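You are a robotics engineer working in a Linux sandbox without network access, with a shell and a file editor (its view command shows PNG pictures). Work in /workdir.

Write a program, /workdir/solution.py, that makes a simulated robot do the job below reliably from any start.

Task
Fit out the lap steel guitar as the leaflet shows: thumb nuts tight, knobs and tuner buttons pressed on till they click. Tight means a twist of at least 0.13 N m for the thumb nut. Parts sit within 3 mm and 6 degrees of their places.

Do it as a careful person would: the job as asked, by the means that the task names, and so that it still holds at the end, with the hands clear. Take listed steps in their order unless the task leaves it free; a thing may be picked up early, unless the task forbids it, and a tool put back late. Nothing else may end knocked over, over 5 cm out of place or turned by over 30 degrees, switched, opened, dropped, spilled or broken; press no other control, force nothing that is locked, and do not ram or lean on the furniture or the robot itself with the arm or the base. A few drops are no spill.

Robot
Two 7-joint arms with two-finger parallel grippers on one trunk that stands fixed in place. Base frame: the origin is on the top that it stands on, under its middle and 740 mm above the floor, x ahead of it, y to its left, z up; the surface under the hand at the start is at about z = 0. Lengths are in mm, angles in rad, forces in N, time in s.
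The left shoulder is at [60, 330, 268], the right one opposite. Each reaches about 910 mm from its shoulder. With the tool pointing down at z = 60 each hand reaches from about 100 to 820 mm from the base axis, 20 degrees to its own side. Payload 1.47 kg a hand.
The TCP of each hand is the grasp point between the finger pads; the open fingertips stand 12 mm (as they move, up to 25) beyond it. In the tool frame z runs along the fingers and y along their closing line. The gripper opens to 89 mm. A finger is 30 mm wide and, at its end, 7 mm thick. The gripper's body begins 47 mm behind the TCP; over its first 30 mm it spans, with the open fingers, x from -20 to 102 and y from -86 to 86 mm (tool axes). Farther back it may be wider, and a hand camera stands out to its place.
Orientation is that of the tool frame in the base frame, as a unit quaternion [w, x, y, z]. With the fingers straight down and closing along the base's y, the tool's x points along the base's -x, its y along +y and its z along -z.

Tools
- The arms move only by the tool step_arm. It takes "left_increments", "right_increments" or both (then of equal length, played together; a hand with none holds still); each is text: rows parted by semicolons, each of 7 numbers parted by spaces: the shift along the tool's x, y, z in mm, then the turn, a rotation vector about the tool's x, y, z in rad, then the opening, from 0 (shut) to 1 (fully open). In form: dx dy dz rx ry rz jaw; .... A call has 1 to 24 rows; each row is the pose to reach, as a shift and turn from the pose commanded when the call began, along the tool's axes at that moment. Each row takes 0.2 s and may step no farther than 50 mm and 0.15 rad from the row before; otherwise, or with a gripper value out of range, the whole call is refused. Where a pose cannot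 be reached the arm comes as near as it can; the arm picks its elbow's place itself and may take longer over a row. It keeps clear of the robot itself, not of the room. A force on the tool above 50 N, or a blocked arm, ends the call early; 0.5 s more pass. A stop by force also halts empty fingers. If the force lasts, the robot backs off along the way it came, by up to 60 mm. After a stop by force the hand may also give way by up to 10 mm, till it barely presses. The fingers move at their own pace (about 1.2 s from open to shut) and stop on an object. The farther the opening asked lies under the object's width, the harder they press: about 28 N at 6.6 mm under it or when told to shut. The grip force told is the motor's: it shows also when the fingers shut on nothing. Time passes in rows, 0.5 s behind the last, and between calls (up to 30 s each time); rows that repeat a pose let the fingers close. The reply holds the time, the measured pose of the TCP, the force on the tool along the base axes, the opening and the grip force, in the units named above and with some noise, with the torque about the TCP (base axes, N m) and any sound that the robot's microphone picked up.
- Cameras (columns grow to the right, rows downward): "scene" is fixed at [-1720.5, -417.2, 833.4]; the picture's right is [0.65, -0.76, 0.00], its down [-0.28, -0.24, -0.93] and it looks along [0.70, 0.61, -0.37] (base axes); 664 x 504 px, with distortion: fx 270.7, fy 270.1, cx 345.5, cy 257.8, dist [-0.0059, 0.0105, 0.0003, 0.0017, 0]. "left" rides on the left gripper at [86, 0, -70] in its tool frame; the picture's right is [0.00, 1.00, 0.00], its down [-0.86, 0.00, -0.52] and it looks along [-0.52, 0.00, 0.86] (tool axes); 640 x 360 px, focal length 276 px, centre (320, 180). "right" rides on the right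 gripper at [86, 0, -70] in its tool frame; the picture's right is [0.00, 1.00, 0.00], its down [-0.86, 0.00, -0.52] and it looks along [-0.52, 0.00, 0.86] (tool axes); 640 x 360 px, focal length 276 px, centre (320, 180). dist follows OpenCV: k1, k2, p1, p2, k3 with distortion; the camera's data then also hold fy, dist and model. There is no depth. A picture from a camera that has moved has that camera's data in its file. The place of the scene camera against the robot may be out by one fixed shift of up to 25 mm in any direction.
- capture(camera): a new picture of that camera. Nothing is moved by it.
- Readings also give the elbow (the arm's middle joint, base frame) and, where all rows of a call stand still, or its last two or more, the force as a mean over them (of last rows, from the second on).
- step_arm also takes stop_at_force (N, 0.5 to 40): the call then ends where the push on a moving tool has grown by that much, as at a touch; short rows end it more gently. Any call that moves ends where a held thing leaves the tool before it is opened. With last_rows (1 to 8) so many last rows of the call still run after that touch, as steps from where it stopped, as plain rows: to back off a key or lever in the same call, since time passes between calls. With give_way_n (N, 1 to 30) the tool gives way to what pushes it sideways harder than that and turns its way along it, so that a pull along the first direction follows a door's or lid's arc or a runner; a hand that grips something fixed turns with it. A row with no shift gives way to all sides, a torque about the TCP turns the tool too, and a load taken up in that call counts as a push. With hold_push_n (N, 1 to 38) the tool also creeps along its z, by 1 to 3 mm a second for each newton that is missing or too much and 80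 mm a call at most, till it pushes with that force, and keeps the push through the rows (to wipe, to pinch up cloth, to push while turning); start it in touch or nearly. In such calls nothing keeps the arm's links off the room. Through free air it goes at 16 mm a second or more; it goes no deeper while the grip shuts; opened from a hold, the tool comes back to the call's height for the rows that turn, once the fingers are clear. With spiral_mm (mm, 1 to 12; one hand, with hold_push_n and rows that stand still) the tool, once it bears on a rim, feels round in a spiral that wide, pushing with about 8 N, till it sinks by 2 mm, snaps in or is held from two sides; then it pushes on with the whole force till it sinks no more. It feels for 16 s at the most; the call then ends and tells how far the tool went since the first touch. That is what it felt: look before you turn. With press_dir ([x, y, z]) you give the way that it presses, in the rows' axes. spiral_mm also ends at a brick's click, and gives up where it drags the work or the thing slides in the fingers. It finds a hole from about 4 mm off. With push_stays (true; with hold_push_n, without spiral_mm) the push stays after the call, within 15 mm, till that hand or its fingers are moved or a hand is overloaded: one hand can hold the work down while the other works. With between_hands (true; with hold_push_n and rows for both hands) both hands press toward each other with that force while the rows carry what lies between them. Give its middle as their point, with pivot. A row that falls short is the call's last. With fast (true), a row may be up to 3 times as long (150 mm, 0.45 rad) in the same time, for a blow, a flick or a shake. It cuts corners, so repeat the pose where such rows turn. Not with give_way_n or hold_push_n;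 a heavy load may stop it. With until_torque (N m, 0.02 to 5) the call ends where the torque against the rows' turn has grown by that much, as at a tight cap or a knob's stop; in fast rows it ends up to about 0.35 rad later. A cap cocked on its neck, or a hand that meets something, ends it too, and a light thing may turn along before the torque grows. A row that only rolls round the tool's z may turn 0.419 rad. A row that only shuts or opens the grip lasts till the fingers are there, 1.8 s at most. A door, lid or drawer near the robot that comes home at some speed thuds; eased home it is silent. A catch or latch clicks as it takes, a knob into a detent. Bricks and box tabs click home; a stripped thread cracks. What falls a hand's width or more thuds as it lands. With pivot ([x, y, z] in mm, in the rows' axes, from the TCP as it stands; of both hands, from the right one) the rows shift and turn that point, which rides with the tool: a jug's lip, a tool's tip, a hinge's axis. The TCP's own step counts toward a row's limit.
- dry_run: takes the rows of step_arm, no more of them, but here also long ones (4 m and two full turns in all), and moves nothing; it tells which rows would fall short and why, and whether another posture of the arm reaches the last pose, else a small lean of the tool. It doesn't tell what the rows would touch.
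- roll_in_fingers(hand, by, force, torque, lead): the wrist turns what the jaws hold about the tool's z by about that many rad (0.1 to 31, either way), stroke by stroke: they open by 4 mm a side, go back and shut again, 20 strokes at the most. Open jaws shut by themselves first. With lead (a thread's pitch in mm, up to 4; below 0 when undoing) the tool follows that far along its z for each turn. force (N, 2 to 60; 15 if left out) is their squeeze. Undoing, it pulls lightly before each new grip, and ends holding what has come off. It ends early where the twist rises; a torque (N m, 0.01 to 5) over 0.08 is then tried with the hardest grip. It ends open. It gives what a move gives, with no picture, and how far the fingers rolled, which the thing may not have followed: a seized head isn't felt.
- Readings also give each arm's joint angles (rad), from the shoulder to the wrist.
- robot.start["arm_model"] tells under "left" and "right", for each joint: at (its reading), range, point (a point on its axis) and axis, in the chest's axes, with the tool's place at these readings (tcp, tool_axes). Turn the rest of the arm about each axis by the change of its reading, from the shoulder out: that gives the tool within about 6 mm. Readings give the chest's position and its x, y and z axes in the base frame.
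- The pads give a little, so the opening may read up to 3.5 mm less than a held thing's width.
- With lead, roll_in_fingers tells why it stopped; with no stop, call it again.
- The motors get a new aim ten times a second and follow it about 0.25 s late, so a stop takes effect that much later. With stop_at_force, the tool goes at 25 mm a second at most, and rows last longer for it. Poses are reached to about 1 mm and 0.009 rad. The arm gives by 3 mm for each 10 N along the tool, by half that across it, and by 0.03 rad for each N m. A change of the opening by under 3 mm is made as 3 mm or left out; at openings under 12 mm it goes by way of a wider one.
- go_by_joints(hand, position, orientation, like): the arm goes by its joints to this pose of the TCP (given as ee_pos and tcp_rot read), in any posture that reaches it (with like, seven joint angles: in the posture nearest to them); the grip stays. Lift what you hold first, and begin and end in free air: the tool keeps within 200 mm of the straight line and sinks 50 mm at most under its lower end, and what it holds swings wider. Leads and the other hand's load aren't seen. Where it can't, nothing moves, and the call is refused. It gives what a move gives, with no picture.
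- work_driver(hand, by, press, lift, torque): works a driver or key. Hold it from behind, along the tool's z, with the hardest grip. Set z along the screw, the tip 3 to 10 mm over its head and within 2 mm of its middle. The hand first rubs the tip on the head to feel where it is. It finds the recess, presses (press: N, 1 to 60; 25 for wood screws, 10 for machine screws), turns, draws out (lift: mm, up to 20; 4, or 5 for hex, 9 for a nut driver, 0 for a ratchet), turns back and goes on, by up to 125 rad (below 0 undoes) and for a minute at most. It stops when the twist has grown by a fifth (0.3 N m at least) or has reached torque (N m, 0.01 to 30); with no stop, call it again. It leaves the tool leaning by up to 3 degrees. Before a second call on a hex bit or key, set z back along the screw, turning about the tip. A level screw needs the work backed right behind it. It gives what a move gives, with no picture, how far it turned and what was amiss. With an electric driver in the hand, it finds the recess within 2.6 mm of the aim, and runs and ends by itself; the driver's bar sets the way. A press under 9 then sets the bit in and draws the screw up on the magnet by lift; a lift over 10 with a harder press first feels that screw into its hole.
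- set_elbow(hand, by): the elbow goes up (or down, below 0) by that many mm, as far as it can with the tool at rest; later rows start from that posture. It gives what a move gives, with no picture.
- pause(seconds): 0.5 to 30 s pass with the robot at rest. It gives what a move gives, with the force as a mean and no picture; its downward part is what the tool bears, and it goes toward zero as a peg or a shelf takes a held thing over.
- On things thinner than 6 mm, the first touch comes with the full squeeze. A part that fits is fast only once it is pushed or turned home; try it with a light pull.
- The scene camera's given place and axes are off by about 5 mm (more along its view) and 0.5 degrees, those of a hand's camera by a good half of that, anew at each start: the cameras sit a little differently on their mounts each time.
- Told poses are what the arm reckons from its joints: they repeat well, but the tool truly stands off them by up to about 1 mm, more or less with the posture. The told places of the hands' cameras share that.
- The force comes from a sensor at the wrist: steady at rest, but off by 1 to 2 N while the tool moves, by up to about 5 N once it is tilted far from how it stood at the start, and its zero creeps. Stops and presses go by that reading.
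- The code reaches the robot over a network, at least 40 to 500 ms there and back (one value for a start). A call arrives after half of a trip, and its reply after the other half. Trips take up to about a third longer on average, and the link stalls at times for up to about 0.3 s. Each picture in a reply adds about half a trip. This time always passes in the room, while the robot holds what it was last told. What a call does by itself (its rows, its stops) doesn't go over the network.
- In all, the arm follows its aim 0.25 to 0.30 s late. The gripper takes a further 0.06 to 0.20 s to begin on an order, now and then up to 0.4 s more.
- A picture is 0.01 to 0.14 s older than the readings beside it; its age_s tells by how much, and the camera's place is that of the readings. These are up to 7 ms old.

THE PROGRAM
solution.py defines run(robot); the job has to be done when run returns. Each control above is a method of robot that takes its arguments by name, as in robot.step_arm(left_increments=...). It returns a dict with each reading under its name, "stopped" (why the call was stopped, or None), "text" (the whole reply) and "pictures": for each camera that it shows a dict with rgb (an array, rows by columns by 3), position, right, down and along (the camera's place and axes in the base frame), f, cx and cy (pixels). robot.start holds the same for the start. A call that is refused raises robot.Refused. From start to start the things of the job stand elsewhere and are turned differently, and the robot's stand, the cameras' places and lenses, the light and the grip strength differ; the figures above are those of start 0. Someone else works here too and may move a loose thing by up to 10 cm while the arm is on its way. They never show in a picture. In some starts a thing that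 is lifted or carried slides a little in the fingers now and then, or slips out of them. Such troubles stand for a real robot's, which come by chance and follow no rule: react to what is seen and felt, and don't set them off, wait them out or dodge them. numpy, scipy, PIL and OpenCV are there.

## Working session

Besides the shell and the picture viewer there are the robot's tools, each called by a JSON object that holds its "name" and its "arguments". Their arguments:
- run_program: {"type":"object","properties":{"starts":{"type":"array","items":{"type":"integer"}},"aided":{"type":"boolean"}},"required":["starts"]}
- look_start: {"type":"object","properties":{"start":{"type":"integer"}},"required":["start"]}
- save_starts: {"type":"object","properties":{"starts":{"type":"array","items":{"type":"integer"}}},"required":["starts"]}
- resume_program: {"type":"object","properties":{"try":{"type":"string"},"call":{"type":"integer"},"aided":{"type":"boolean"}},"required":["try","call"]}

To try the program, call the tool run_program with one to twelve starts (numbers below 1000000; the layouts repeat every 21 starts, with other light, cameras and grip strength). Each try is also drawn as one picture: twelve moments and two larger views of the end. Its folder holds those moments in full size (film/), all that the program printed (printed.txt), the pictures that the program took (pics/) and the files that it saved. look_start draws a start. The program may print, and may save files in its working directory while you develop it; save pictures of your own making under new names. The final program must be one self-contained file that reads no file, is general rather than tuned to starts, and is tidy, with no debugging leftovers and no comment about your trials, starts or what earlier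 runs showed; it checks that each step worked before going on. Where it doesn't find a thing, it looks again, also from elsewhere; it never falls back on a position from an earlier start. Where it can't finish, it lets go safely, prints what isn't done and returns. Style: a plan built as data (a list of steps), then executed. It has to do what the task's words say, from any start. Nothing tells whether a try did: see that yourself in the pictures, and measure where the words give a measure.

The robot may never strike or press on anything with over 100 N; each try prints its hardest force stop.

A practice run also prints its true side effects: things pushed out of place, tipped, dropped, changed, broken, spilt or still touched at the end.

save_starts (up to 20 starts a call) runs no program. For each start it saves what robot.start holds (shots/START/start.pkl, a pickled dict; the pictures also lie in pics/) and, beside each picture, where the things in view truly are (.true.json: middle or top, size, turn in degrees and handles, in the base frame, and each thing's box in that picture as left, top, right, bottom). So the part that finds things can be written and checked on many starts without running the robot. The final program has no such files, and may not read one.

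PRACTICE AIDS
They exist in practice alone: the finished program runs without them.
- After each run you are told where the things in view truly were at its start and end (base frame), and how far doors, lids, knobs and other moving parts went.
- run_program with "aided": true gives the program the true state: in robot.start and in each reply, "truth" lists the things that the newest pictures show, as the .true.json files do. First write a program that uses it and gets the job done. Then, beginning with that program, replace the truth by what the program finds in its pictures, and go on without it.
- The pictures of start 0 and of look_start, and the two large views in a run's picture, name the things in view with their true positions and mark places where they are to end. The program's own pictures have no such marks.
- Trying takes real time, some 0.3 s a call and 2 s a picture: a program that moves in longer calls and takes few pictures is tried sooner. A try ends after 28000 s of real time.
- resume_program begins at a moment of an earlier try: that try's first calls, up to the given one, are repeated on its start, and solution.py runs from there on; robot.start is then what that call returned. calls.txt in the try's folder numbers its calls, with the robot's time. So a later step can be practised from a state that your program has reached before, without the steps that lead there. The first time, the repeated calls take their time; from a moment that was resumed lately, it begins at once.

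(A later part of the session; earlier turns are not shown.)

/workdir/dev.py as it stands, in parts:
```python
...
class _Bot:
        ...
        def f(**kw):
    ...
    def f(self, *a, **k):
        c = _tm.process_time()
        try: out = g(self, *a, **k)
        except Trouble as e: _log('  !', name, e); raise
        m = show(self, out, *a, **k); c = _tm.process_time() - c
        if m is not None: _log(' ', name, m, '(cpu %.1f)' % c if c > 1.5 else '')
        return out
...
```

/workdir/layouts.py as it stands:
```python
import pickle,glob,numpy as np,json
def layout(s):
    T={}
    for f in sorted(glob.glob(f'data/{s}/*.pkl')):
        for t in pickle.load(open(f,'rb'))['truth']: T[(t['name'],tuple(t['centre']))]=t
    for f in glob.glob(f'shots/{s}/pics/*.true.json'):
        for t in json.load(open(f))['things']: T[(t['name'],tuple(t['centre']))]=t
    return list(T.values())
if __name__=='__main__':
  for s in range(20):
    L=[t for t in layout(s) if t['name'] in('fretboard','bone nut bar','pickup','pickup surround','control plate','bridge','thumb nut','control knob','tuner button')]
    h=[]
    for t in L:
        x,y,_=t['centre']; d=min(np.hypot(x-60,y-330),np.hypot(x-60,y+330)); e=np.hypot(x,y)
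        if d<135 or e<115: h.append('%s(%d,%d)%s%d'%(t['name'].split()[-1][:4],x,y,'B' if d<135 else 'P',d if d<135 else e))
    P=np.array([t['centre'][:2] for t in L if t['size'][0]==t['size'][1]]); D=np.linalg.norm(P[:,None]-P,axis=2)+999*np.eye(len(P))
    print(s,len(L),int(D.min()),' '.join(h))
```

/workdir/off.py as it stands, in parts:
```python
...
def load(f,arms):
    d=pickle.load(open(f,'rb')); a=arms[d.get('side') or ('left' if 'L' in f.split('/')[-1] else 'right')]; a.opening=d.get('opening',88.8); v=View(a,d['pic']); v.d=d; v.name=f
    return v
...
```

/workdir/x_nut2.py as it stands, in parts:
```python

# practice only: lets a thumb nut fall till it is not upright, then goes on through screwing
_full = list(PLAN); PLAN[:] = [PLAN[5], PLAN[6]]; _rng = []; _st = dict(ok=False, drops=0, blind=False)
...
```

```bash
cd /workdir; for r in runs/040_start{2,7,12,18}; do echo == $r; grep -E "BLIND|blinded|DROP|ends|Trouble|choose|start_thread|lower gap -[4-9]|roll_in|drag" $r/printed.txt | grep -v "slipped out" | sed -E 's/^\[ *([0-9]+) +[0-9.]+\] +/\1 /; s/err\[[^]]*\]//; s/Trouble with the thumb nut at .-30, -337. on the body//; s/thumb nut //; s/tool \([^)]*\)//; s/\.[0-9]+([ )])/\1/g; s/\(cpu [0-9]+\)//' | cut -c1-110; done
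```

```text
== runs/040_start2
34 choose right bridge at (230 -288 -0 y81 t0)  lean 20 w 26 open 42  
65 choose right at (232 -220 0 y-0 t0)  lean 0 w 18 open 34  
73 BLIND False
74 DROP lean -45 (300 -374 76 y-14 t0)
89 ends kept (300 -374 0 y-16 t1) prior 0  tilt 0
89 choose right at (300 -374 -0 y-16 t0)  lean 0 w 18 open 34  
99 DROP lean -35 (300 -375 75 y-14 t0)
114 ends kept (302 -374 0 y-5 t0) prior -0  tilt 0
114 choose right at (302 -373 0 y-5 t0)  lean 0 w 18 open 34  
124 DROP lean -45 (300 -374 76 y-14 t0)
139 ends kept (300 -322 8 y-4 t89) prior 0  tilt 90
139 choose NONE 
143 drag_clear (283 -352 8 y-4 t89) 
156 ends kept (301 -321 8 y-6 t88) prior 1  tilt 90
156 choose NONE 
160 drag_clear (284 -351 8 y-6 t88) 
173 ends kept (293 -319 8 y1 t89) prior 0  tilt 90
173 choose NONE 
177 drag_clear (275 -349 8 y1 t89) 
190 ends REVERSED (292 -317 9 y-174 t92) prior 1  tilt 90
190 choose NONE 
194 drag_clear (275 -348 9 y-174 t92) 
207 ends kept (295 -315 8 y-14 t89) prior 0  tilt 90
207 choose NONE 
211 drag_clear (278 -346 8 y-14 t89) 
224 ends kept (296 -315 8 y-14 t87) prior 1  tilt 90
224 choose NONE 
228 drag_clear (278 -345 8 y-14 t87) 
241 ends kept (296 -315 8 y-18 t86) prior 0  tilt 90
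241 choose NONE 
245 drag_clear (279 -345 8 y-18 t86) 
259 ends kept (297 -315 8 y-22 t88) prior 1  tilt 90
259 choose NONE 
262 drag_clear (297 -315 8 y-22 t88) 
275 ends kept (298 -315 8 y-27 t89) prior 1  tilt 90
275 choose NONE 
278 drag_clear (298 -315 8 y-27 t89) 
291 ends kept (298 -315 8 y-26 t88) prior 1  tilt 90
291 choose NONE 
294 drag_clear (298 -315 8 y-26 t88) 
: the could not be got into a good grip.
307 ends kept (298 -315 8 y-25 t88) prior 1  tilt 90
307 choose NONE 
307 ! drag_clear there is no room to get at the thumb nut
: there is no room to get at the thumb nut.
320 ends kept (297 -315 8 y-21 t88) prior 1  tilt 90
320 choose NONE 
323 drag_clear (297 -315 8 y-21 t88) 
336 ends kept (298 -315 8 y-25 t88) prior 1  tilt 90
336 choose NONE 
339 drag_clear (298 -315 8 y-25 t88) 
352 ends kept (298 -315 8 y-26 t89) prior 1  tilt 90
352 choose NONE 
355 drag_clear (298 -315 8 y-26 t89) 
369 ends kept (298 -315 8 y-25 t89) prior 1  tilt 90
369 choose NONE 
372 drag_clear (298 -315 8 y-25 t89) 
385 ends kept (298 -315 8 y-26 t89) prior 1  tilt 90
385 choose NONE 
388 drag_clear (298 -315 8 y-26 t89) 
402 ends kept (298 -315 8 y-25 t89) prior 1  tilt 90
402 choose NONE 
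405 drag_clear (298 -315 8 y-25 t89) 
418 ends kept (298 -315 8 y-25 t88) prior 1  tilt 90
418 choose NONE 
421 drag_clear (298 -315 8 y-25 t88) 
434 ends kept (298 -315 8 y-26 t89) prior 1  tilt 90
434 choose NONE 
437 drag_clear (298 -315 8 y-26 t89) 
450 ends kept (298 -315 8 y-25 t90) prior 1  tilt 90
450 choose NONE 
453 drag_clear (298 -315 8 y-25 t90) 
466 ends kept (298 -315 8 y-25 t89) prior 1  tilt 90
466 choose NONE 
469 drag_clear (298 -315 8 y-25 t89) 
: the could not be got into a good grip.
482 ends kept (298 -315 8 y-26 t89) prior 1  tilt 90
482 choose NONE 
485 drag_clear (298 -315 8 y-26 t89) 
== runs/040_start7
34 choose right bridge at (183 -318 -0 y83 t0)  lean 30 w 26 open 42 RELAY 0 
51 choose right bridge at (250 -400 0 y-44 t0)  lean 0 w 26 open 42  
69 choose right at (108 -233 0 y0 t0)  lean 25 w 18 open 34 RELAY 1 
85 choose right at (249 -50 0 y59 t0)  lean 0 w 18 open 34  
94 BLIND False
96 DROP lean -35 (264 -58 49 y60 t35)
112 ends kept (268 -59 1 y-9 t2) prior -0  tilt 0
112 choose right at (269 -60 0 y-9 t0)  lean 15 w 18 open 34 RELAY 1 
115 choose NONE 
121 drag_clear (235 -60 0 y-9 t0) 
134 ends kept (270 -59 -0 y-1 t2) prior -0  tilt 0
134 choose NONE 
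138 drag_clear (235 -60 -0 y-1 t0) 
151 ends kept (270 -60 0 y2 t1) prior -0  tilt 0
151 choose NONE 
155 drag_clear (235 -60 -0 y2 t0) 
168 ends kept (270 -58 0 y-3 t2) prior 0  tilt 0
168 choose NONE 
172 drag_clear (234 -59 0 y-3 t0) 
185 ends kept (270 -58 0 y-0 t1) prior 0  tilt 0
185 choose NONE 
189 drag_clear (234 -58 0 y-0 t0) 
202 ends kept (269 -58 -0 y11 t2) prior -0  tilt 0
202 choose left at (270 -58 -0 y11 t0)  lean 15 w 18 open 34 RELAY 1 
218 choose right at (250 -49 0 y45 t0)  lean 0 w 18 open 34  
230 DROP lean -35 (264 -57 76 y47 t35)
246 ends kept (270 -59 0 y0 t0) prior -0  tilt 0
246 choose NONE 
253 drag_clear (235 -60 0 y0 t0) 
266 ends kept (271 -58 -0 y-0 t3) prior -0  tilt 0
266 choose NONE 
270 drag_clear (236 -58 0 y-0 t0) 
283 ends kept (270 -57 0 y-3 t3) prior 0  tilt 0
283 choose NONE 
287 drag_clear (235 -57 0 y-3 t0) 
300 ends kept (270 -57 -0 y0 t2) prior 0  tilt 0
300 choose NONE 
304 drag_clear (235 -57 -0 y0 t0) 
317 ends kept (270 -58 0 y0 t5) prior 0  tilt 0
317 choose NONE 
321 drag_clear (235 -58 0 y0 t0) 
334 ends kept (270 -57 0 y0 t1) prior 0  tilt 0
334 choose NONE 
338 drag_clear (235 -57 0 y0 t0) 
351 ends kept (271 -57 0 y0 t2) prior 0  tilt 0
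351 choose NONE 
355 drag_clear (236 -57 0 y0 t0) 
368 ends kept (272 -57 -0 y-1 t5) prior 0  tilt 0
368 choose NONE 
372 drag_clear (236 -57 0 y-1 t0) 
385 ends kept (269 -54 0 y-0 t7) prior -0  tilt 0
385 choose NONE 
389 drag_clear (235 -56 -0 y-0 t0) 
402 ends kept (269 -55 0 y0 t0) prior 0  tilt 0
402 choose NONE 
409 drag_clear (239 -72 0 y0 t0) 
: the could not be got into a good grip.
423 ends kept (241 -72 1 y-7 t3) prior 0  tilt 0
423 choose right at (241 -71 0 y-7 t0)  lean 0 w 18 open 34  
434 DROP lean -35 (264 -58 51 y-48 t35)
450 ends kept (267 -63 1 y-0 t2) prior -0  tilt 0
450 choose NONE 
== runs/040_start12
34 choose right bridge at (232 -391 -0 y85 t0)  lean 20 w 26 open 42  
53 choose right at (247 -463 0 y0 t0)  lean 0 w 18 open 34  
61 BLIND True
63 DROP lean 35 (170 33 62 y110 t35)
81 ends kept (124 11 8 y-169 t91) prior 0  tilt 90
81 choose right at (124 11 8 y-169 t91)  lean 25 w 14 open 30 RELAY 2 
117 ends kept (129 11 9 y-165 t93) prior 0  tilt 90
117 choose right at (129 11 9 y-165 t93)  lean 25 w 15 open 31 RELAY 2 
149 ends kept (119 95 8 y134 t92) prior 1  tilt 90
149 choose left at (119 95 8 y134 t92)  lean 0 w 17 open 33 RELAY 1 
184 ends kept (126 99 -0 y-6 t2) prior -0  tilt 0
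184 choose right at (127 99 -0 y-6 t0)  lean 0 w 18 open 34  
197 DROP lean -45 (125 120 85 y69 t45)
212 ends kept (134 133 8 y98 t89) prior -0  tilt 90
212 choose right at (134 133 8 y98 t89)  lean 0 w 17 open 33 RELAY 1 
245 ends kept (125 96 0 y-8 t3) prior -0  tilt 0
245 choose right at (125 96 0 y-8 t3)  lean 25 w 18 open 34 RELAY 1 
276 ends kept (126 100 0 y-1 t1) prior 0  tilt 0
276 choose right at (126 100 0 y-1 t0)  lean 0 w 18 open 34  
: a pose was out of reach.
311 ends kept (125 101 0 y-10 t2) prior 0  tilt 0
311 choose right at (125 101 0 y-10 t0)  lean 0 w 18 open 34  
: a pose was out of reach.
346 ends kept (124 100 0 y-11 t2) prior 0  tilt 0
346 choose right at (124 100 0 y-11 t0)  lean 0 w 18 open 34  
: a pose was out of reach.
380 ends kept (124 101 0 y-9 t1) prior 0  tilt 0
380 choose right at (124 101 0 y-9 t0)  lean 0 w 18 open 34  
391 DROP lean -35 (125 117 72 y-12 t35)
407 ends REVERSED (152 137 14 y2 t177) prior -0  tilt 180
407 blinded
407 choose right at (151 137 0 y2 t0)  lean 0 w 18 open 34  
422 lower gap -5 at (341 -382 52 y-75 t0) off [-0 -0 ] F [0 0 0.3] 
431 choose right at (125 100 14 y15 t180)  lean 0 w 17 open 33 RELAY 2 
462 ends kept (227 -388 8 y-1 t90) prior 1  tilt 90
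462 choose right at (227 -388 8 y-1 t90)  lean 0 w 17 open 33 RELAY 1 
495 ends kept (251 -397 0 y2 t1) prior -0  tilt 0
495 choose right at (251 -397 0 y2 t0)  lean 0 w 18 open 34  
512 start_thread True bottom 56 F [0 0 0.2] 
518 ~ roll_in_fingers fingers rolled: 19 | strokes: 7
== runs/040_start18
34 choose right bridge at (188 -364 0 y83 t0)  lean 30 w 26 open 42  
40 choose right bridge at (187 -364 0 y83 t0)  lean 30 w 26 open 42 RELAY 0 
58 choose NONE 
65 choose right bridge at (149 99 -0 y89 t0)  lean 0 w 26 open 35  
83 choose right at (263 -410 0 y-0 t0)  lean 0 w 18 open 34  
91 BLIND True
93 DROP lean -35 (299 -416 71 y-25 t34)
109 ends REVERSED (298 -460 14 y-14 t178) prior -0  tilt 180
109 blinded
109 choose right at (298 -460 0 y-14 t0)  lean 0 w 18 open 34  
124 lower gap -5 at (291 -332 52 y-90 t0) off [ 0 -0.46] F [ 0.  -0 -0.6] 
133 choose right at (300 -400 14 y-179 t180)  lean 0 w 17 open 33 RELAY 2 
136 choose right at (300 -400 13 y-179 t179)  lean 0 w 17 open 33 RELAY 2 
138 choose right at (300 -400 12 y-179 t179)  lean 0 w 17 open 33 RELAY 2 
140 choose right at (299 -400 11 y-179 t179)  lean 0 w 17 open 33 RELAY 2 
142 choose right at (299 -400 11 y-179 t178)  lean 0 w 17 open 33 RELAY 2 
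144 choose right at (299 -400 10 y-179 t178)  lean 0 w 18 open 27 RELAY 2 
175 ends kept (200 -363 7 y-179 t91) prior 1  tilt 90
175 choose right at (200 -363 7 y-179 t91)  lean 0 w 17 open 26 RELAY 1 
183 choose right at (201 -363 8 y-179 t91)  lean 25 w 17 open 33 RELAY 2 
: a pose was out of reach.
232 ends REVERSED (201 -365 8 y-1 t90) prior 1  tilt 90
232 choose right at (201 -365 8 y-1 t90)  lean 0 w 17 open 26 RELAY 1 
240 choose right at (201 -365 8 y-1 t90)  lean 25 w 17 open 33 RELAY 2 
: a pose was out of reach.
289 ends REVERSED (201 -367 9 y-3 t91) prior 1  tilt 90
289 choose right at (201 -367 9 y-3 t91)  lean 0 w 17 open 26 RELAY 1 
295 choose right at (201 -367 8 y-3 t91)  lean 25 w 17 open 33 RELAY 2 
328 ends kept (199 -357 8 y177 t90) prior 1  tilt 90
328 choose right at (199 -357 8 y177 t90)  lean 0 w 17 open 26 RELAY 1 
336 choose right at (199 -358 8 y177 t90)  lean 25 w 17 open 33 RELAY 2 
: a pose was out of reach.
385 ends kept (198 -358 8 y174 t88) prior 1  tilt 90
385 choose right at (198 -358 8 y174 t88)  lean 0 w 17 open 26 RELAY 1 
393 choose right at (198 -359 8 y174 t89)  lean 25 w 17 open 33 RELAY 2 
433 ends kept (142 -124 8 y90 t89) prior 1  tilt 90
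433 choose right at (142 -124 8 y90 t89)  lean 0 w 17 open 33 RELAY 1 
464 ends kept (128 95 0 y4 t1) prior -0  tilt 0
464 choose right at (128 95 0 y4 t0)  lean 0 w 18 open 34  
481 start_thread True bottom 56 F [-0 -3  1. ] 
487 ~ roll_in_fingers fingers rolled: 18 | strokes: 7
489 ~ roll_in_fingers fingers rolled: 15 | strokes: 6
491 ~ roll_in_fingers fingers rolled: 0 | strokes: 2 | stopped: the twist at the wrist rose to the torque aske
```

```bash
cd /workdir && awk '/^\[(112|115|121|134|138) /,0' runs/040_start7/printed.txt | head -22 | cut -c1-260; echo; awk '/^\[(139|143) /,0' runs/040_start2/printed.txt | head -12 | cut -c1-260; awk '/^\[(259|262) /,0' runs/040_start2/printed.txt | head -7 | cut -c1-260; sed -n 116,123p runs/040_start7/calls.txt; python3 - <<'EOF'
from off import *
ims=[]
for run,n in (('040_start7',129),('040_start7',133),('040_start2',152),('040_start2',272)):
    ns=sorted(int(f[-7:-4]) for f in glob.glob(f'runs/{run}/v*.pkl')); k=min(ns,key=lambda x:abs(x-n))
    d=pickle.load(open(f'runs/{run}/v{k:03d}.pkl','rb')); ims.append(d['pic']['rgb'][:,:,::-1])
cv2.imwrite('v/m.png',np.vstack([np.hstack(ims[:2]),np.hstack(ims[2:])]))
EOF
```

```text
[112  193.3]     ends kept (268.5 -59.6 1.4 y-9.4 t2.8) prior -0.03 err[-0.2 -0.7  1.4] tilt 0
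[112  193.3]   sort_in thumb nut (269.1 -60.1 0.0 y-9.4 t0.0) loose err[ 0.1 -1.1  0. ] tilt 0 
[112  193.3]   choose right thumb nut at (269.1 -60.1 0.0 y-9.4 t0.0) tool (254.9 -57.7 29.0 y170.6 t165.0) lean 15 w 18 open 34 RELAY 1 
[115  197.8]     find thumb nut 1 
[115  197.8]   get_ready False  shunned 0 
[115  197.8]   choose NONE 
[121  226.3]   drag_clear thumb nut (235.1 -60.0 0.0 y-9.4 t0.0) (cpu 10.8)
[127  233.6]   candidates thumb nut 3 views: (270.6 -59.5 -0.6 y-1.4 t2.7) ev0.39(f0.68 s1.60 c0.37) err[ 0.3 -0.6 -0.6] tilt 0 (cpu 4.5)
[134  246.6]     ends kept (270.6 -59.5 -0.6 y-1.4 t2.7) prior -0.00 err[ 0.3 -0.6 -0.6] tilt 0
[134  246.6]   sort_in thumb nut (270.3 -60.1 -0.0 y-1.4 t0.0) loose err[ 0.3 -1.1 -0. ] tilt 0 
[134  246.6]   choose NONE 
[138  271.3]   drag_clear thumb nut (235.3 -60.1 -0.0 y-1.4 t0.0) (cpu 12.1)
[144  277.8]   candidates thumb nut 3 views: (270.3 -60.4 0.0 y2.4 t1.7) ev0.40(f0.68 s1.61 c0.37) err[ 0.2 -0.6  0. ] tilt 0 (cpu 4.2)
[151  290.6]     ends kept (270.3 -60.4 0.0 y2.4 t1.7) prior -0.00 err[ 0.2 -0.6  0. ] tilt 0
[151  290.6]   sort_in thumb nut (270.2 -60.7 -0.0 y2.4 t0.0) loose err[ 0.2 -0.7 -0. ] tilt 0 
[151  290.6]   choose NONE 
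[155  316.8]   drag_clear thumb nut (235.2 -60.7 -0.0 y2.4 t0.0) (cpu 13.7)
[161  323.2]   candidates thumb nut 3 views: (270.1 -58.9 0.4 y-3.6 t2.5) ev0.47(f0.71 s1.72 c0.39) err[-0.2 -1.1  0.4] tilt 0 (cpu 4.0)
[168  335.5]     ends kept (270.1 -58.9 0.4 y-3.6 t2.5) prior 0.00 err[-0.2 -1.1  0.4] tilt 0
[168  335.5]   sort_in thumb nut (269.8 -59.2 0.0 y-3.6 t0.0) loose err[-0.2 -1.2  0. ] tilt 0 
[168  335.5]   choose NONE 
[172  359.8]   drag_clear thumb nut (234.8 -59.2 0.0 y-3.6 t0.0) (cpu 12.0)

[139  233.1]     ends kept (300.7 -322.0 8.3 y-4.3 t89.3) prior 0.00 err[0.2 0.  0.4] tilt 90
[139  233.1]   sort_in thumb nut (300.7 -322.0 8.3 y-4.3 t89.3) loose err[0.2 0.  0.4] tilt 90 
[139  233.1]   choose NONE 
[143  248.5]   drag_clear thumb nut (283.2 -352.3 8.3 y-4.3 t89.3) (cpu 4.8)
[149  255.0]   candidates thumb nut 3 views: (301.8 -321.3 8.3 y-6.1 t88.9) ev0.57(f0.75 s1.64 c0.69) err[ 0.  -0.3  0.4] tilt 90 (cpu 5.4)
[156  269.0]     ends kept (301.8 -321.3 8.3 y-6.1 t88.9) prior 1.00 err[ 0.  -0.3  0.4] tilt 90
[156  269.0]   sort_in thumb nut (301.8 -321.3 8.3 y-6.1 t88.9) loose err[ 0.  -0.3  0.4] tilt 90 
[156  269.0]   choose NONE 
[160  284.6]   drag_clear thumb nut (284.3 -351.7 8.3 y-6.1 t88.9) (cpu 5.0)
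[166  291.2]   candidates thumb nut 3 views: (293.0 -319.4 8.3 y1.8 t89.5) ev0.66(f0.76 s1.83 c0.73) err[ 0.2 -0.4  0.4] tilt 90 (cpu 4.5)
[173  304.3]     ends kept (293.0 -319.4 8.3 y1.8 t89.5) prior 0.99 err[ 0.2 -0.4  0.4] tilt 90
[173  304.3]   sort_in thumb nut (293.0 -319.4 8.3 y1.8 t89.5) loose err[ 0.2 -0.4  0.4] tilt 90 
[259  485.3]     ends kept (297.6 -315.1 8.4 y-22.3 t88.6) prior 1.00 err[-0.   0.5  0.6] tilt 90
[259  485.3]   sort_in thumb nut (297.6 -315.1 8.4 y-22.3 t88.6) loose err[-0.   0.5  0.6] tilt 90 
[259  485.3]   choose NONE 
[262  497.8]   drag_clear thumb nut (297.6 -315.1 8.4 y-22.3 t88.6) (cpu 5.3)
[268  505.7]   candidates thumb nut 3 views: (298.3 -315.0 8.3 y-27.1 t89.3) ev0.61(f0.72 s1.89 c0.66) err[0.1 0.8 0.4] tilt 90 (cpu 5.1)
[275  520.3]     ends kept (298.3 -315.0 8.3 y-27.1 t89.3) prior 1.00 err[0.1 0.8 0.4] tilt 90
[275  520.3]   sort_in thumb nut (298.3 -315.0 8.3 y-27.1 t89.3) loose err[0.1 0.8 0.4] tilt 90 
116 213.3 s go_by_joints
117 216.1 s go_by_joints
118 217.9 s go_by_joints
119 221.8 s step_arm
120 224.9 s step_arm
121 226.3 s step_arm
122 227.9 s go_by_joints
123 228.1 s capture
```

View /workdir/v/m.png

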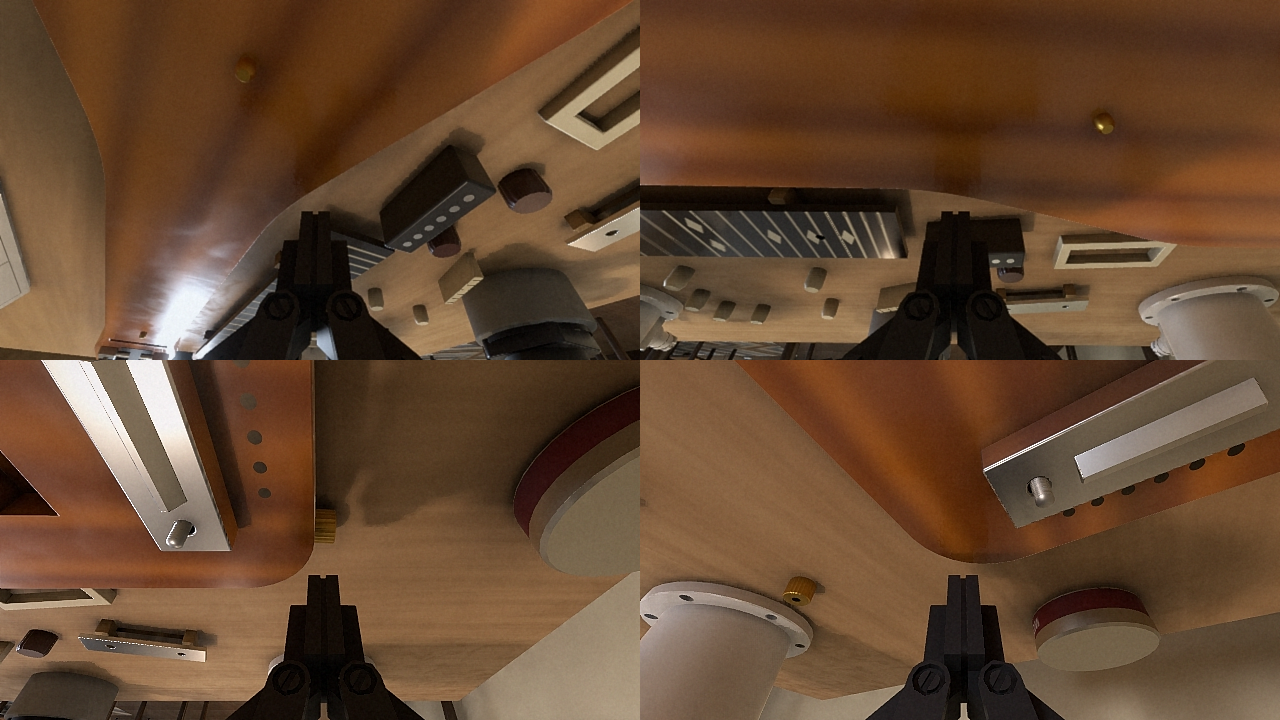

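```bash
cd /workdir && awk '/^\[133 /,/^\[240 /' runs/040_start18/printed.txt | cut -c1-330
```

```text
[133  218.2]   choose right thumb nut at (300.5 -400.3 14.0 y-179.8 t180.0) tool (308.8 -414.6 32.1 y120.2 t128.0) lean 0 w 17 open 33 RELAY 2 (cpu 2.4)
[136  227.1]   get_ready False  shunned 0 
[136  227.1]   choose right thumb nut at (300.1 -400.7 13.3 y-179.8 t179.7) tool (309.1 -414.5 32.1 y122.9 t128.0) lean 0 w 17 open 33 RELAY 2 (cpu 2.3)
[138  230.5]   get_ready False  shunned 0 
[138  230.5]   choose right thumb nut at (300.0 -400.9 12.6 y-179.8 t179.3) tool (308.5 -415.0 32.2 y121.3 t128.0) lean 0 w 17 open 33 RELAY 2 (cpu 2.6)
[140  234.0]   get_ready False  shunned 0 
[140  234.0]   choose right thumb nut at (299.6 -400.7 11.9 y-179.8 t179.0) tool (307.6 -415.1 32.2 y119.0 t128.0) lean 0 w 17 open 33 RELAY 2 (cpu 2.4)
[142  237.4]   get_ready False  shunned 0 
[142  237.4]   choose right thumb nut at (299.9 -400.8 11.2 y-179.8 t178.6) tool (307.6 -415.3 32.3 y117.9 t128.0) lean 0 w 17 open 33 RELAY 2 (cpu 2.4)
[144  240.8]   get_ready False  shunned 0 
[144  240.8]   choose right thumb nut at (299.9 -400.6 10.6 y-179.8 t178.3) tool (313.4 -410.0 28.2 y144.6 t128.0) lean 0 w 18 open 27 RELAY 2 (cpu 2.6)
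[153  254.0]   take True opening 16.9 
[154  254.0]     see thumb nut fit 0.75 share 0.59 d [0.1  0.36 0.08] [ 0.   -0.09  0.01] err[-1.7  0.4 -4.6] tilt 180
[159  268.5]   lower gap -0.42 at (200.1 -357.0 12.7 y-4.0 t93.4) off [ 0.28 -0.15] F [-0.6  0.2  1.1] 
[168  278.9]   candidates thumb nut 3 views: (200.6 -363.6 7.9 y-179.5 t91.2) ev0.67(f0.65 s2.70 c0.85) err[-0.4 -0.6 -0.2] tilt 90 (cpu 7.2)
[171  288.1] REFUSED go_by_joints it found no way there; nothing moved
[171  291.6]   go right (201.5 -358.3 75.3 y-60.0 t165.0) wanted [-0.94 -1.01  0.7   3.12  0.72  1.29  0.12] got [-0.41 -0.87 -0.    3.16  0.17  1.07  0.54] (202.0 -358.7 75.6 y-60.0 t165.1) 
[175  297.4]     ends kept (200.6 -363.6 7.9 y-179.5 t91.2) prior 1.00 err[-0.4 -0.6 -0.2] tilt 90
[175  297.4]   sort_in thumb nut (200.6 -363.6 7.9 y-179.5 t91.2) loose err[-0.4 -0.6 -0.2] tilt 90 
[175  297.4]   choose right thumb nut at (200.6 -363.6 7.9 y-179.5 t91.2) tool (200.5 -350.4 35.4 y90.4 t145.0) lean 0 w 17 open 26 RELAY 1 
[183  309.6]   ~ dry_run right hand would fall short: row 4, 5, 6 (row 4: the arm would meet the robot's body; short by 4.0 mm and 0.0 rad; no clear posture reaches the last pose from here; it does with the tool turned by [0.0, 0.209, -0.157] rad about the base axes)
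[183  309.6]   get_ready False  shunned 1 
[183  309.6]   choose right thumb nut at (201.1 -363.6 8.5 y-179.5 t91.0) tool (201.1 -363.6 30.1 y-89.6 t145.0) lean 25 w 17 open 33 RELAY 2 (cpu 2.2)
[195  328.7]   take True opening 16.9 
[196  328.7]     see thumb nut fit 0.69 share 0.62 d [-0.31  0.07  0.02] [ 0.   -0.25  0.01] err[-0.6  2.  -0.3] tilt 90
[202  341.2]   ~ step_arm right hand out of reach, approached as far as the arm can: row 10 (row 10: the arm would meet the robot's body; short by 4.0 mm and 0.0 rad)
[202  341.2]   ! lower a pose was out of reach
Trouble with the thumb nut at (-30, -337) on the body: a pose was out of reach.
[204  342.5]     see thumb nut fit 0.76 share 0.60 d [-0.44  0.06  0.1 ] [ 0.02 -0.48  0.06] err[-0.4 -1.8 -0.4] tilt 90
[210  353.7]   ~ step_arm right hand out of reach, approached as far as the arm can: row 3 (row 3: the arm would meet the robot's body; short by 6.0 mm and 0.0 rad)
[210  353.7]   ! lower a pose was out of reach
[216  362.8]   lower gap 0.11 at (201.1 -363.6 8.5 y-179.5 t91.0) off [ 0.11 -0.14] F [-0.6  0.5  0.6] 
[225  373.5]   candidates thumb nut 3 views: (201.4 -351.3 8.5 y-1.6 t89.7) ev0.73(f0.67 s2.71 c0.83) err[-0.8  0.7  0.5] tilt 90 (cpu 6.5)
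[228  381.9] REFUSED go_by_joints it found no way there; nothing moved
[228  385.4]   go right (202.2 -360.0 75.3 y-60.0 t165.0) wanted [-0.94 -1.    0.7   3.11  0.72  1.29  0.11] got [-0.42 -0.87 -0.    3.16  0.17  1.07  0.53] (201.4 -359.8 75.4 y-59.9 t165.1) 
[232  391.1]     ends REVERSED (201.0 -365.3 8.5 y-1.6 t90.3) prior 1.00 err[-0.8  0.7  0.5] tilt 90
[232  391.1]   sort_in thumb nut (201.0 -365.3 8.5 y-1.6 t90.3) loose err[-0.8  0.7  0.5] tilt 90 
[232  391.1]   choose right thumb nut at (201.0 -365.3 8.5 y-1.6 t90.3) tool (201.4 -352.2 35.4 y88.3 t145.0) lean 0 w 17 open 26 RELAY 1 
[240  403.6]   ~ dry_run right hand would fall short: row 4, 5, 6 (row 4: the arm would meet the robot's body; short by 4.0 mm and 0.0 rad; no clear posture reaches the last pose from here; it does with the tool turned by [0.0, 0.209, -0.157] rad about the base axes)
```

```bash
cd /workdir && cat t_right.py; cat layouts.py | head -30; grep -h "lower gap" runs/0{23,24,26,31,32,33}*/printed.txt | sed -E 's/.* at \(([-0-9.]+) ([-0-9.]+) ([-0-9.]+) .*/\1 \2 \3/' | awk '$3<15{d=sqrt(($1-60)^2+(($2<0?-$2:$2)-330)^2); printf "%d\n", d}' | sort -n | uniq -c | tr '\n' ';'; nproc
```

```text
from off import *
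import types
SEATS={FRETBOARD:pose(0,32.5,40,90),NUT_BAR:pose(0,245,32),PICKUP:pose(0,-273,26),PLATE:pose(64,-247,40,90),SURROUND:pose(0,-273,40),BRIDGE:pose(0,-337,40),THUMB_NUT:pose(30,-337,52),KNOB:pose(64,-217,45),BUTTON:pose(28,321,49)}
rng=np.random.default_rng(int(sys.argv[1]))
def lying(sh,x,y,z,yaw,roll,pitch=0):
    T=pose(0,0,0,yaw,pitch,roll); P=apply(T,sh.skin); return shifted(T,np.r_[np.array([x,y])-apply(T,sh.middle)[:2],z-P[:,2].min()])
for sh,roll in [(BUTTON,90),(BUTTON,180),(THUMB_NUT,90),(THUMB_NUT,180),(KNOB,90),(KNOB,180),(PICKUP,90),(PICKUP,180),(NUT_BAR,90),(NUT_BAR,180),(BRIDGE,90),(BRIDGE,160),(SURROUND,12),(PLATE,15),(SURROUND,180),(PLATE,180)]*int(sys.argv[2]):
    s=int(rng.integers(20))
    rob=types.SimpleNamespace(start=pickle.load(open(f'shots/{s}/start.pkl','rb'))); arms=[Arm(rob,k) for k in('left','right')]
    B=CAL[s][0]; parts=[Part(SH[t['name']],truepose(t)) for t in layout(s) if t['name'] in SH]
    fixed=joined(ROBOT,placed(B,joined(BODY.solids,BACKDROP)),placed(B@pose(-42,515,0,8),BYSTANDERS[0].solids),placed(B@pose(-42,-525),BYSTANDERS[1].solids),*[placed(shifted(p.pose,-12*UP),p.shape.stand) for p in parts if p.shape.stand is not None]); t0=time.time()
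    order=list(SEATS); me=[p for p in parts if p.shape is sh][0]; parts=[p for p in parts if order.index(p.shape)>=order.index(sh) and p is not me]
    ob=joined(fixed,*[p.solids for p in parts]); seat=B@SEATS[sh]
    for _ in range(100):
        xy=me.pose[:2,3]+(seat[:2,3]-me.pose[:2,3])*rng.uniform()+rng.normal(0,25,2)
        T=lying(sh,*xy,0,rng.uniform(0,360),roll)
        if clearance(ob,apply(T,sh.skin))>1: break
        T=shifted(T,40*UP)
        if 0.5>clearance(ob,apply(T,sh.skin))>-0.5 and clearance(ob,apply(T,sh.middle)[None]*[1,1,0]+[0,0,35])<-3: break
    me.pose=T; out=['%s roll %d at %s gap %.0f:'%(sh.name,roll,T[:3,3].round(),clearance(ob[tops(ob)>T[2,3]+10],apply(T,sh.skin)))]
    for k in range(5):
        c,g,goal=best_grip(possible_grips(arms,me),seat,ob,12 if sh.round else 25)
        if g is None: out.append('**NONE'); break
        txt='%s%.0f L%d r%d'%(g.arm.side[0],c,180-tilt_of(g.tool),g.relays)
        if goal is not None: out.append(txt+' SEAT'); break
        sc,T=free_spot(g,arms,seat,ob,(100,-400,340,400),[]); out.append(txt+(" DEAD" if sc>=1000 else "")+' ->'+('**NOSPOT' if T is None else '(%d,%d,%.1f t%d L%d)'%(*T[:3,3],tilt_of(T),180-tilt_of(T@g.hold))))
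        if T is None: break
        me.pose=pose(*T[:2,3],0,yaw_of(T)) if tilt_of(T)<45 else lying(sh,*apply(T,sh.middle)[:2],0,0,0) if 0 else shifted(T,-UP*apply(T,sh.skin)[:,2].min())
    print(s,'%.0fs'%(time.time()-t0),' | '.join(out),flush=True)
import pickle,glob,numpy as np,json
def layout(s):
    T={}
    for f in sorted(glob.glob(f'data/{s}/*.pkl')):
        for t in pickle.load(open(f,'rb'))['truth']: T[(t['name'],tuple(t['centre']))]=t
    for f in glob.glob(f'shots/{s}/pics/*.true.json'):
        for t in json.load(open(f))['things']: T[(t['name'],tuple(t['centre']))]=t
    return list(T.values())
if __name__=='__main__':
  for s in range(20):
    L=[t for t in layout(s) if t['name'] in('fretboard','bone nut bar','pickup','pickup surround','control plate','bridge','thumb nut','control knob','tuner button')]
    h=[]
    for t in L:
        x,y,_=t['centre']; d=min(np.hypot(x-60,y-330),np.hypot(x-60,y+330)); e=np.hypot(x,y)
        if d<135 or e<115: h.append('%s(%d,%d)%s%d'%(t['name'].split()[-1][:4],x,y,'B' if d<135 else 'P',d if d<135 else e))
    P=np.array([t['centre'][:2] for t in L if t['size'][0]==t['size'][1]]); D=np.linalg.norm(P[:,None]-P,axis=2)+999*np.eye(len(P))
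    print(s,len(L),int(D.min()),' '.join(h))
      1 103;      1 215;      1 230;     21 239;      4 244;      4 245;     18 246;     20 248;      3 251;      1 256;     29 257;      5 261;      2 263;      1 265;      1 269;      1 270;      2 279;      3 283;      1 290;      1 297;      4 303;      2 313;      2 325;      1 333;      1 335;      1 346;      2 349;      3 358;2
```

```bash
cd /workdir && ls && wc -l src/*.py && cat build.sh
```

```text
b_base.py
ba.py
body.py
brief.sh
build.sh
cal.pkl
crop.py
data
dev.py
devshapes.py
e1.py
ed.py
edge0.py
ends.pkl
geo1.npy
geo1.py
geo2.pkl
geo2.py
kin0.py
layouts.py
lib0.py
mont.py
o1.txt
o2.txt
o3.txt
o4.txt
off.py
pics
pics.py
pl.py
ramps.pkl
rect.py
runs
shapes.pkl
shots
sol_037.py
solution.py
src
src_bak1
src_bak2
src_bak3
src_bak4
src_bak5
src_bak6
start0
story.sh
t.py
t1.py
t_body.py
t_cal.py
t_cand.py
t_det.py
t_ends.py
t_ends2.py
t_ends3.py
t_ends4.py
t_ends5.py
t_ends6.py
t_fall.py
t_fall2.py
t_fit.py
t_flip.py
t_flip2.py
t_flip3.py
t_guard.py
t_guard2.py
t_hold.py
t_k.py
t_nb.py
t_plan.py
t_r.py
t_ramp.py
t_ramp0.py
t_ramp2.py
t_right.py
t_route.py
t_sc.py
t_spot.py
t_survey.py
t_und.py
v
x_drop.py
x_guard.py
x_nut.py
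x_nut2.py
x_ref.py
x_slip.py
x_slip2.py
x_stat.py
zoom.py
  267 src/a_geometry.py
  139 src/b_shapes.py
  369 src/c_vision.py
  184 src/d_arm.py
  346 src/e_planner.py
  696 src/f_job.py
 2001 total
#!/bin/bash
cd /workdir; cat src/[a-f]_*.py > solution.py
[ "$1" = dev ] && cat dev.py >> solution.py
[ -n "$2" ] && cat "$2" >> solution.py
python3 -c "import solution" && wc -l solution.py
```

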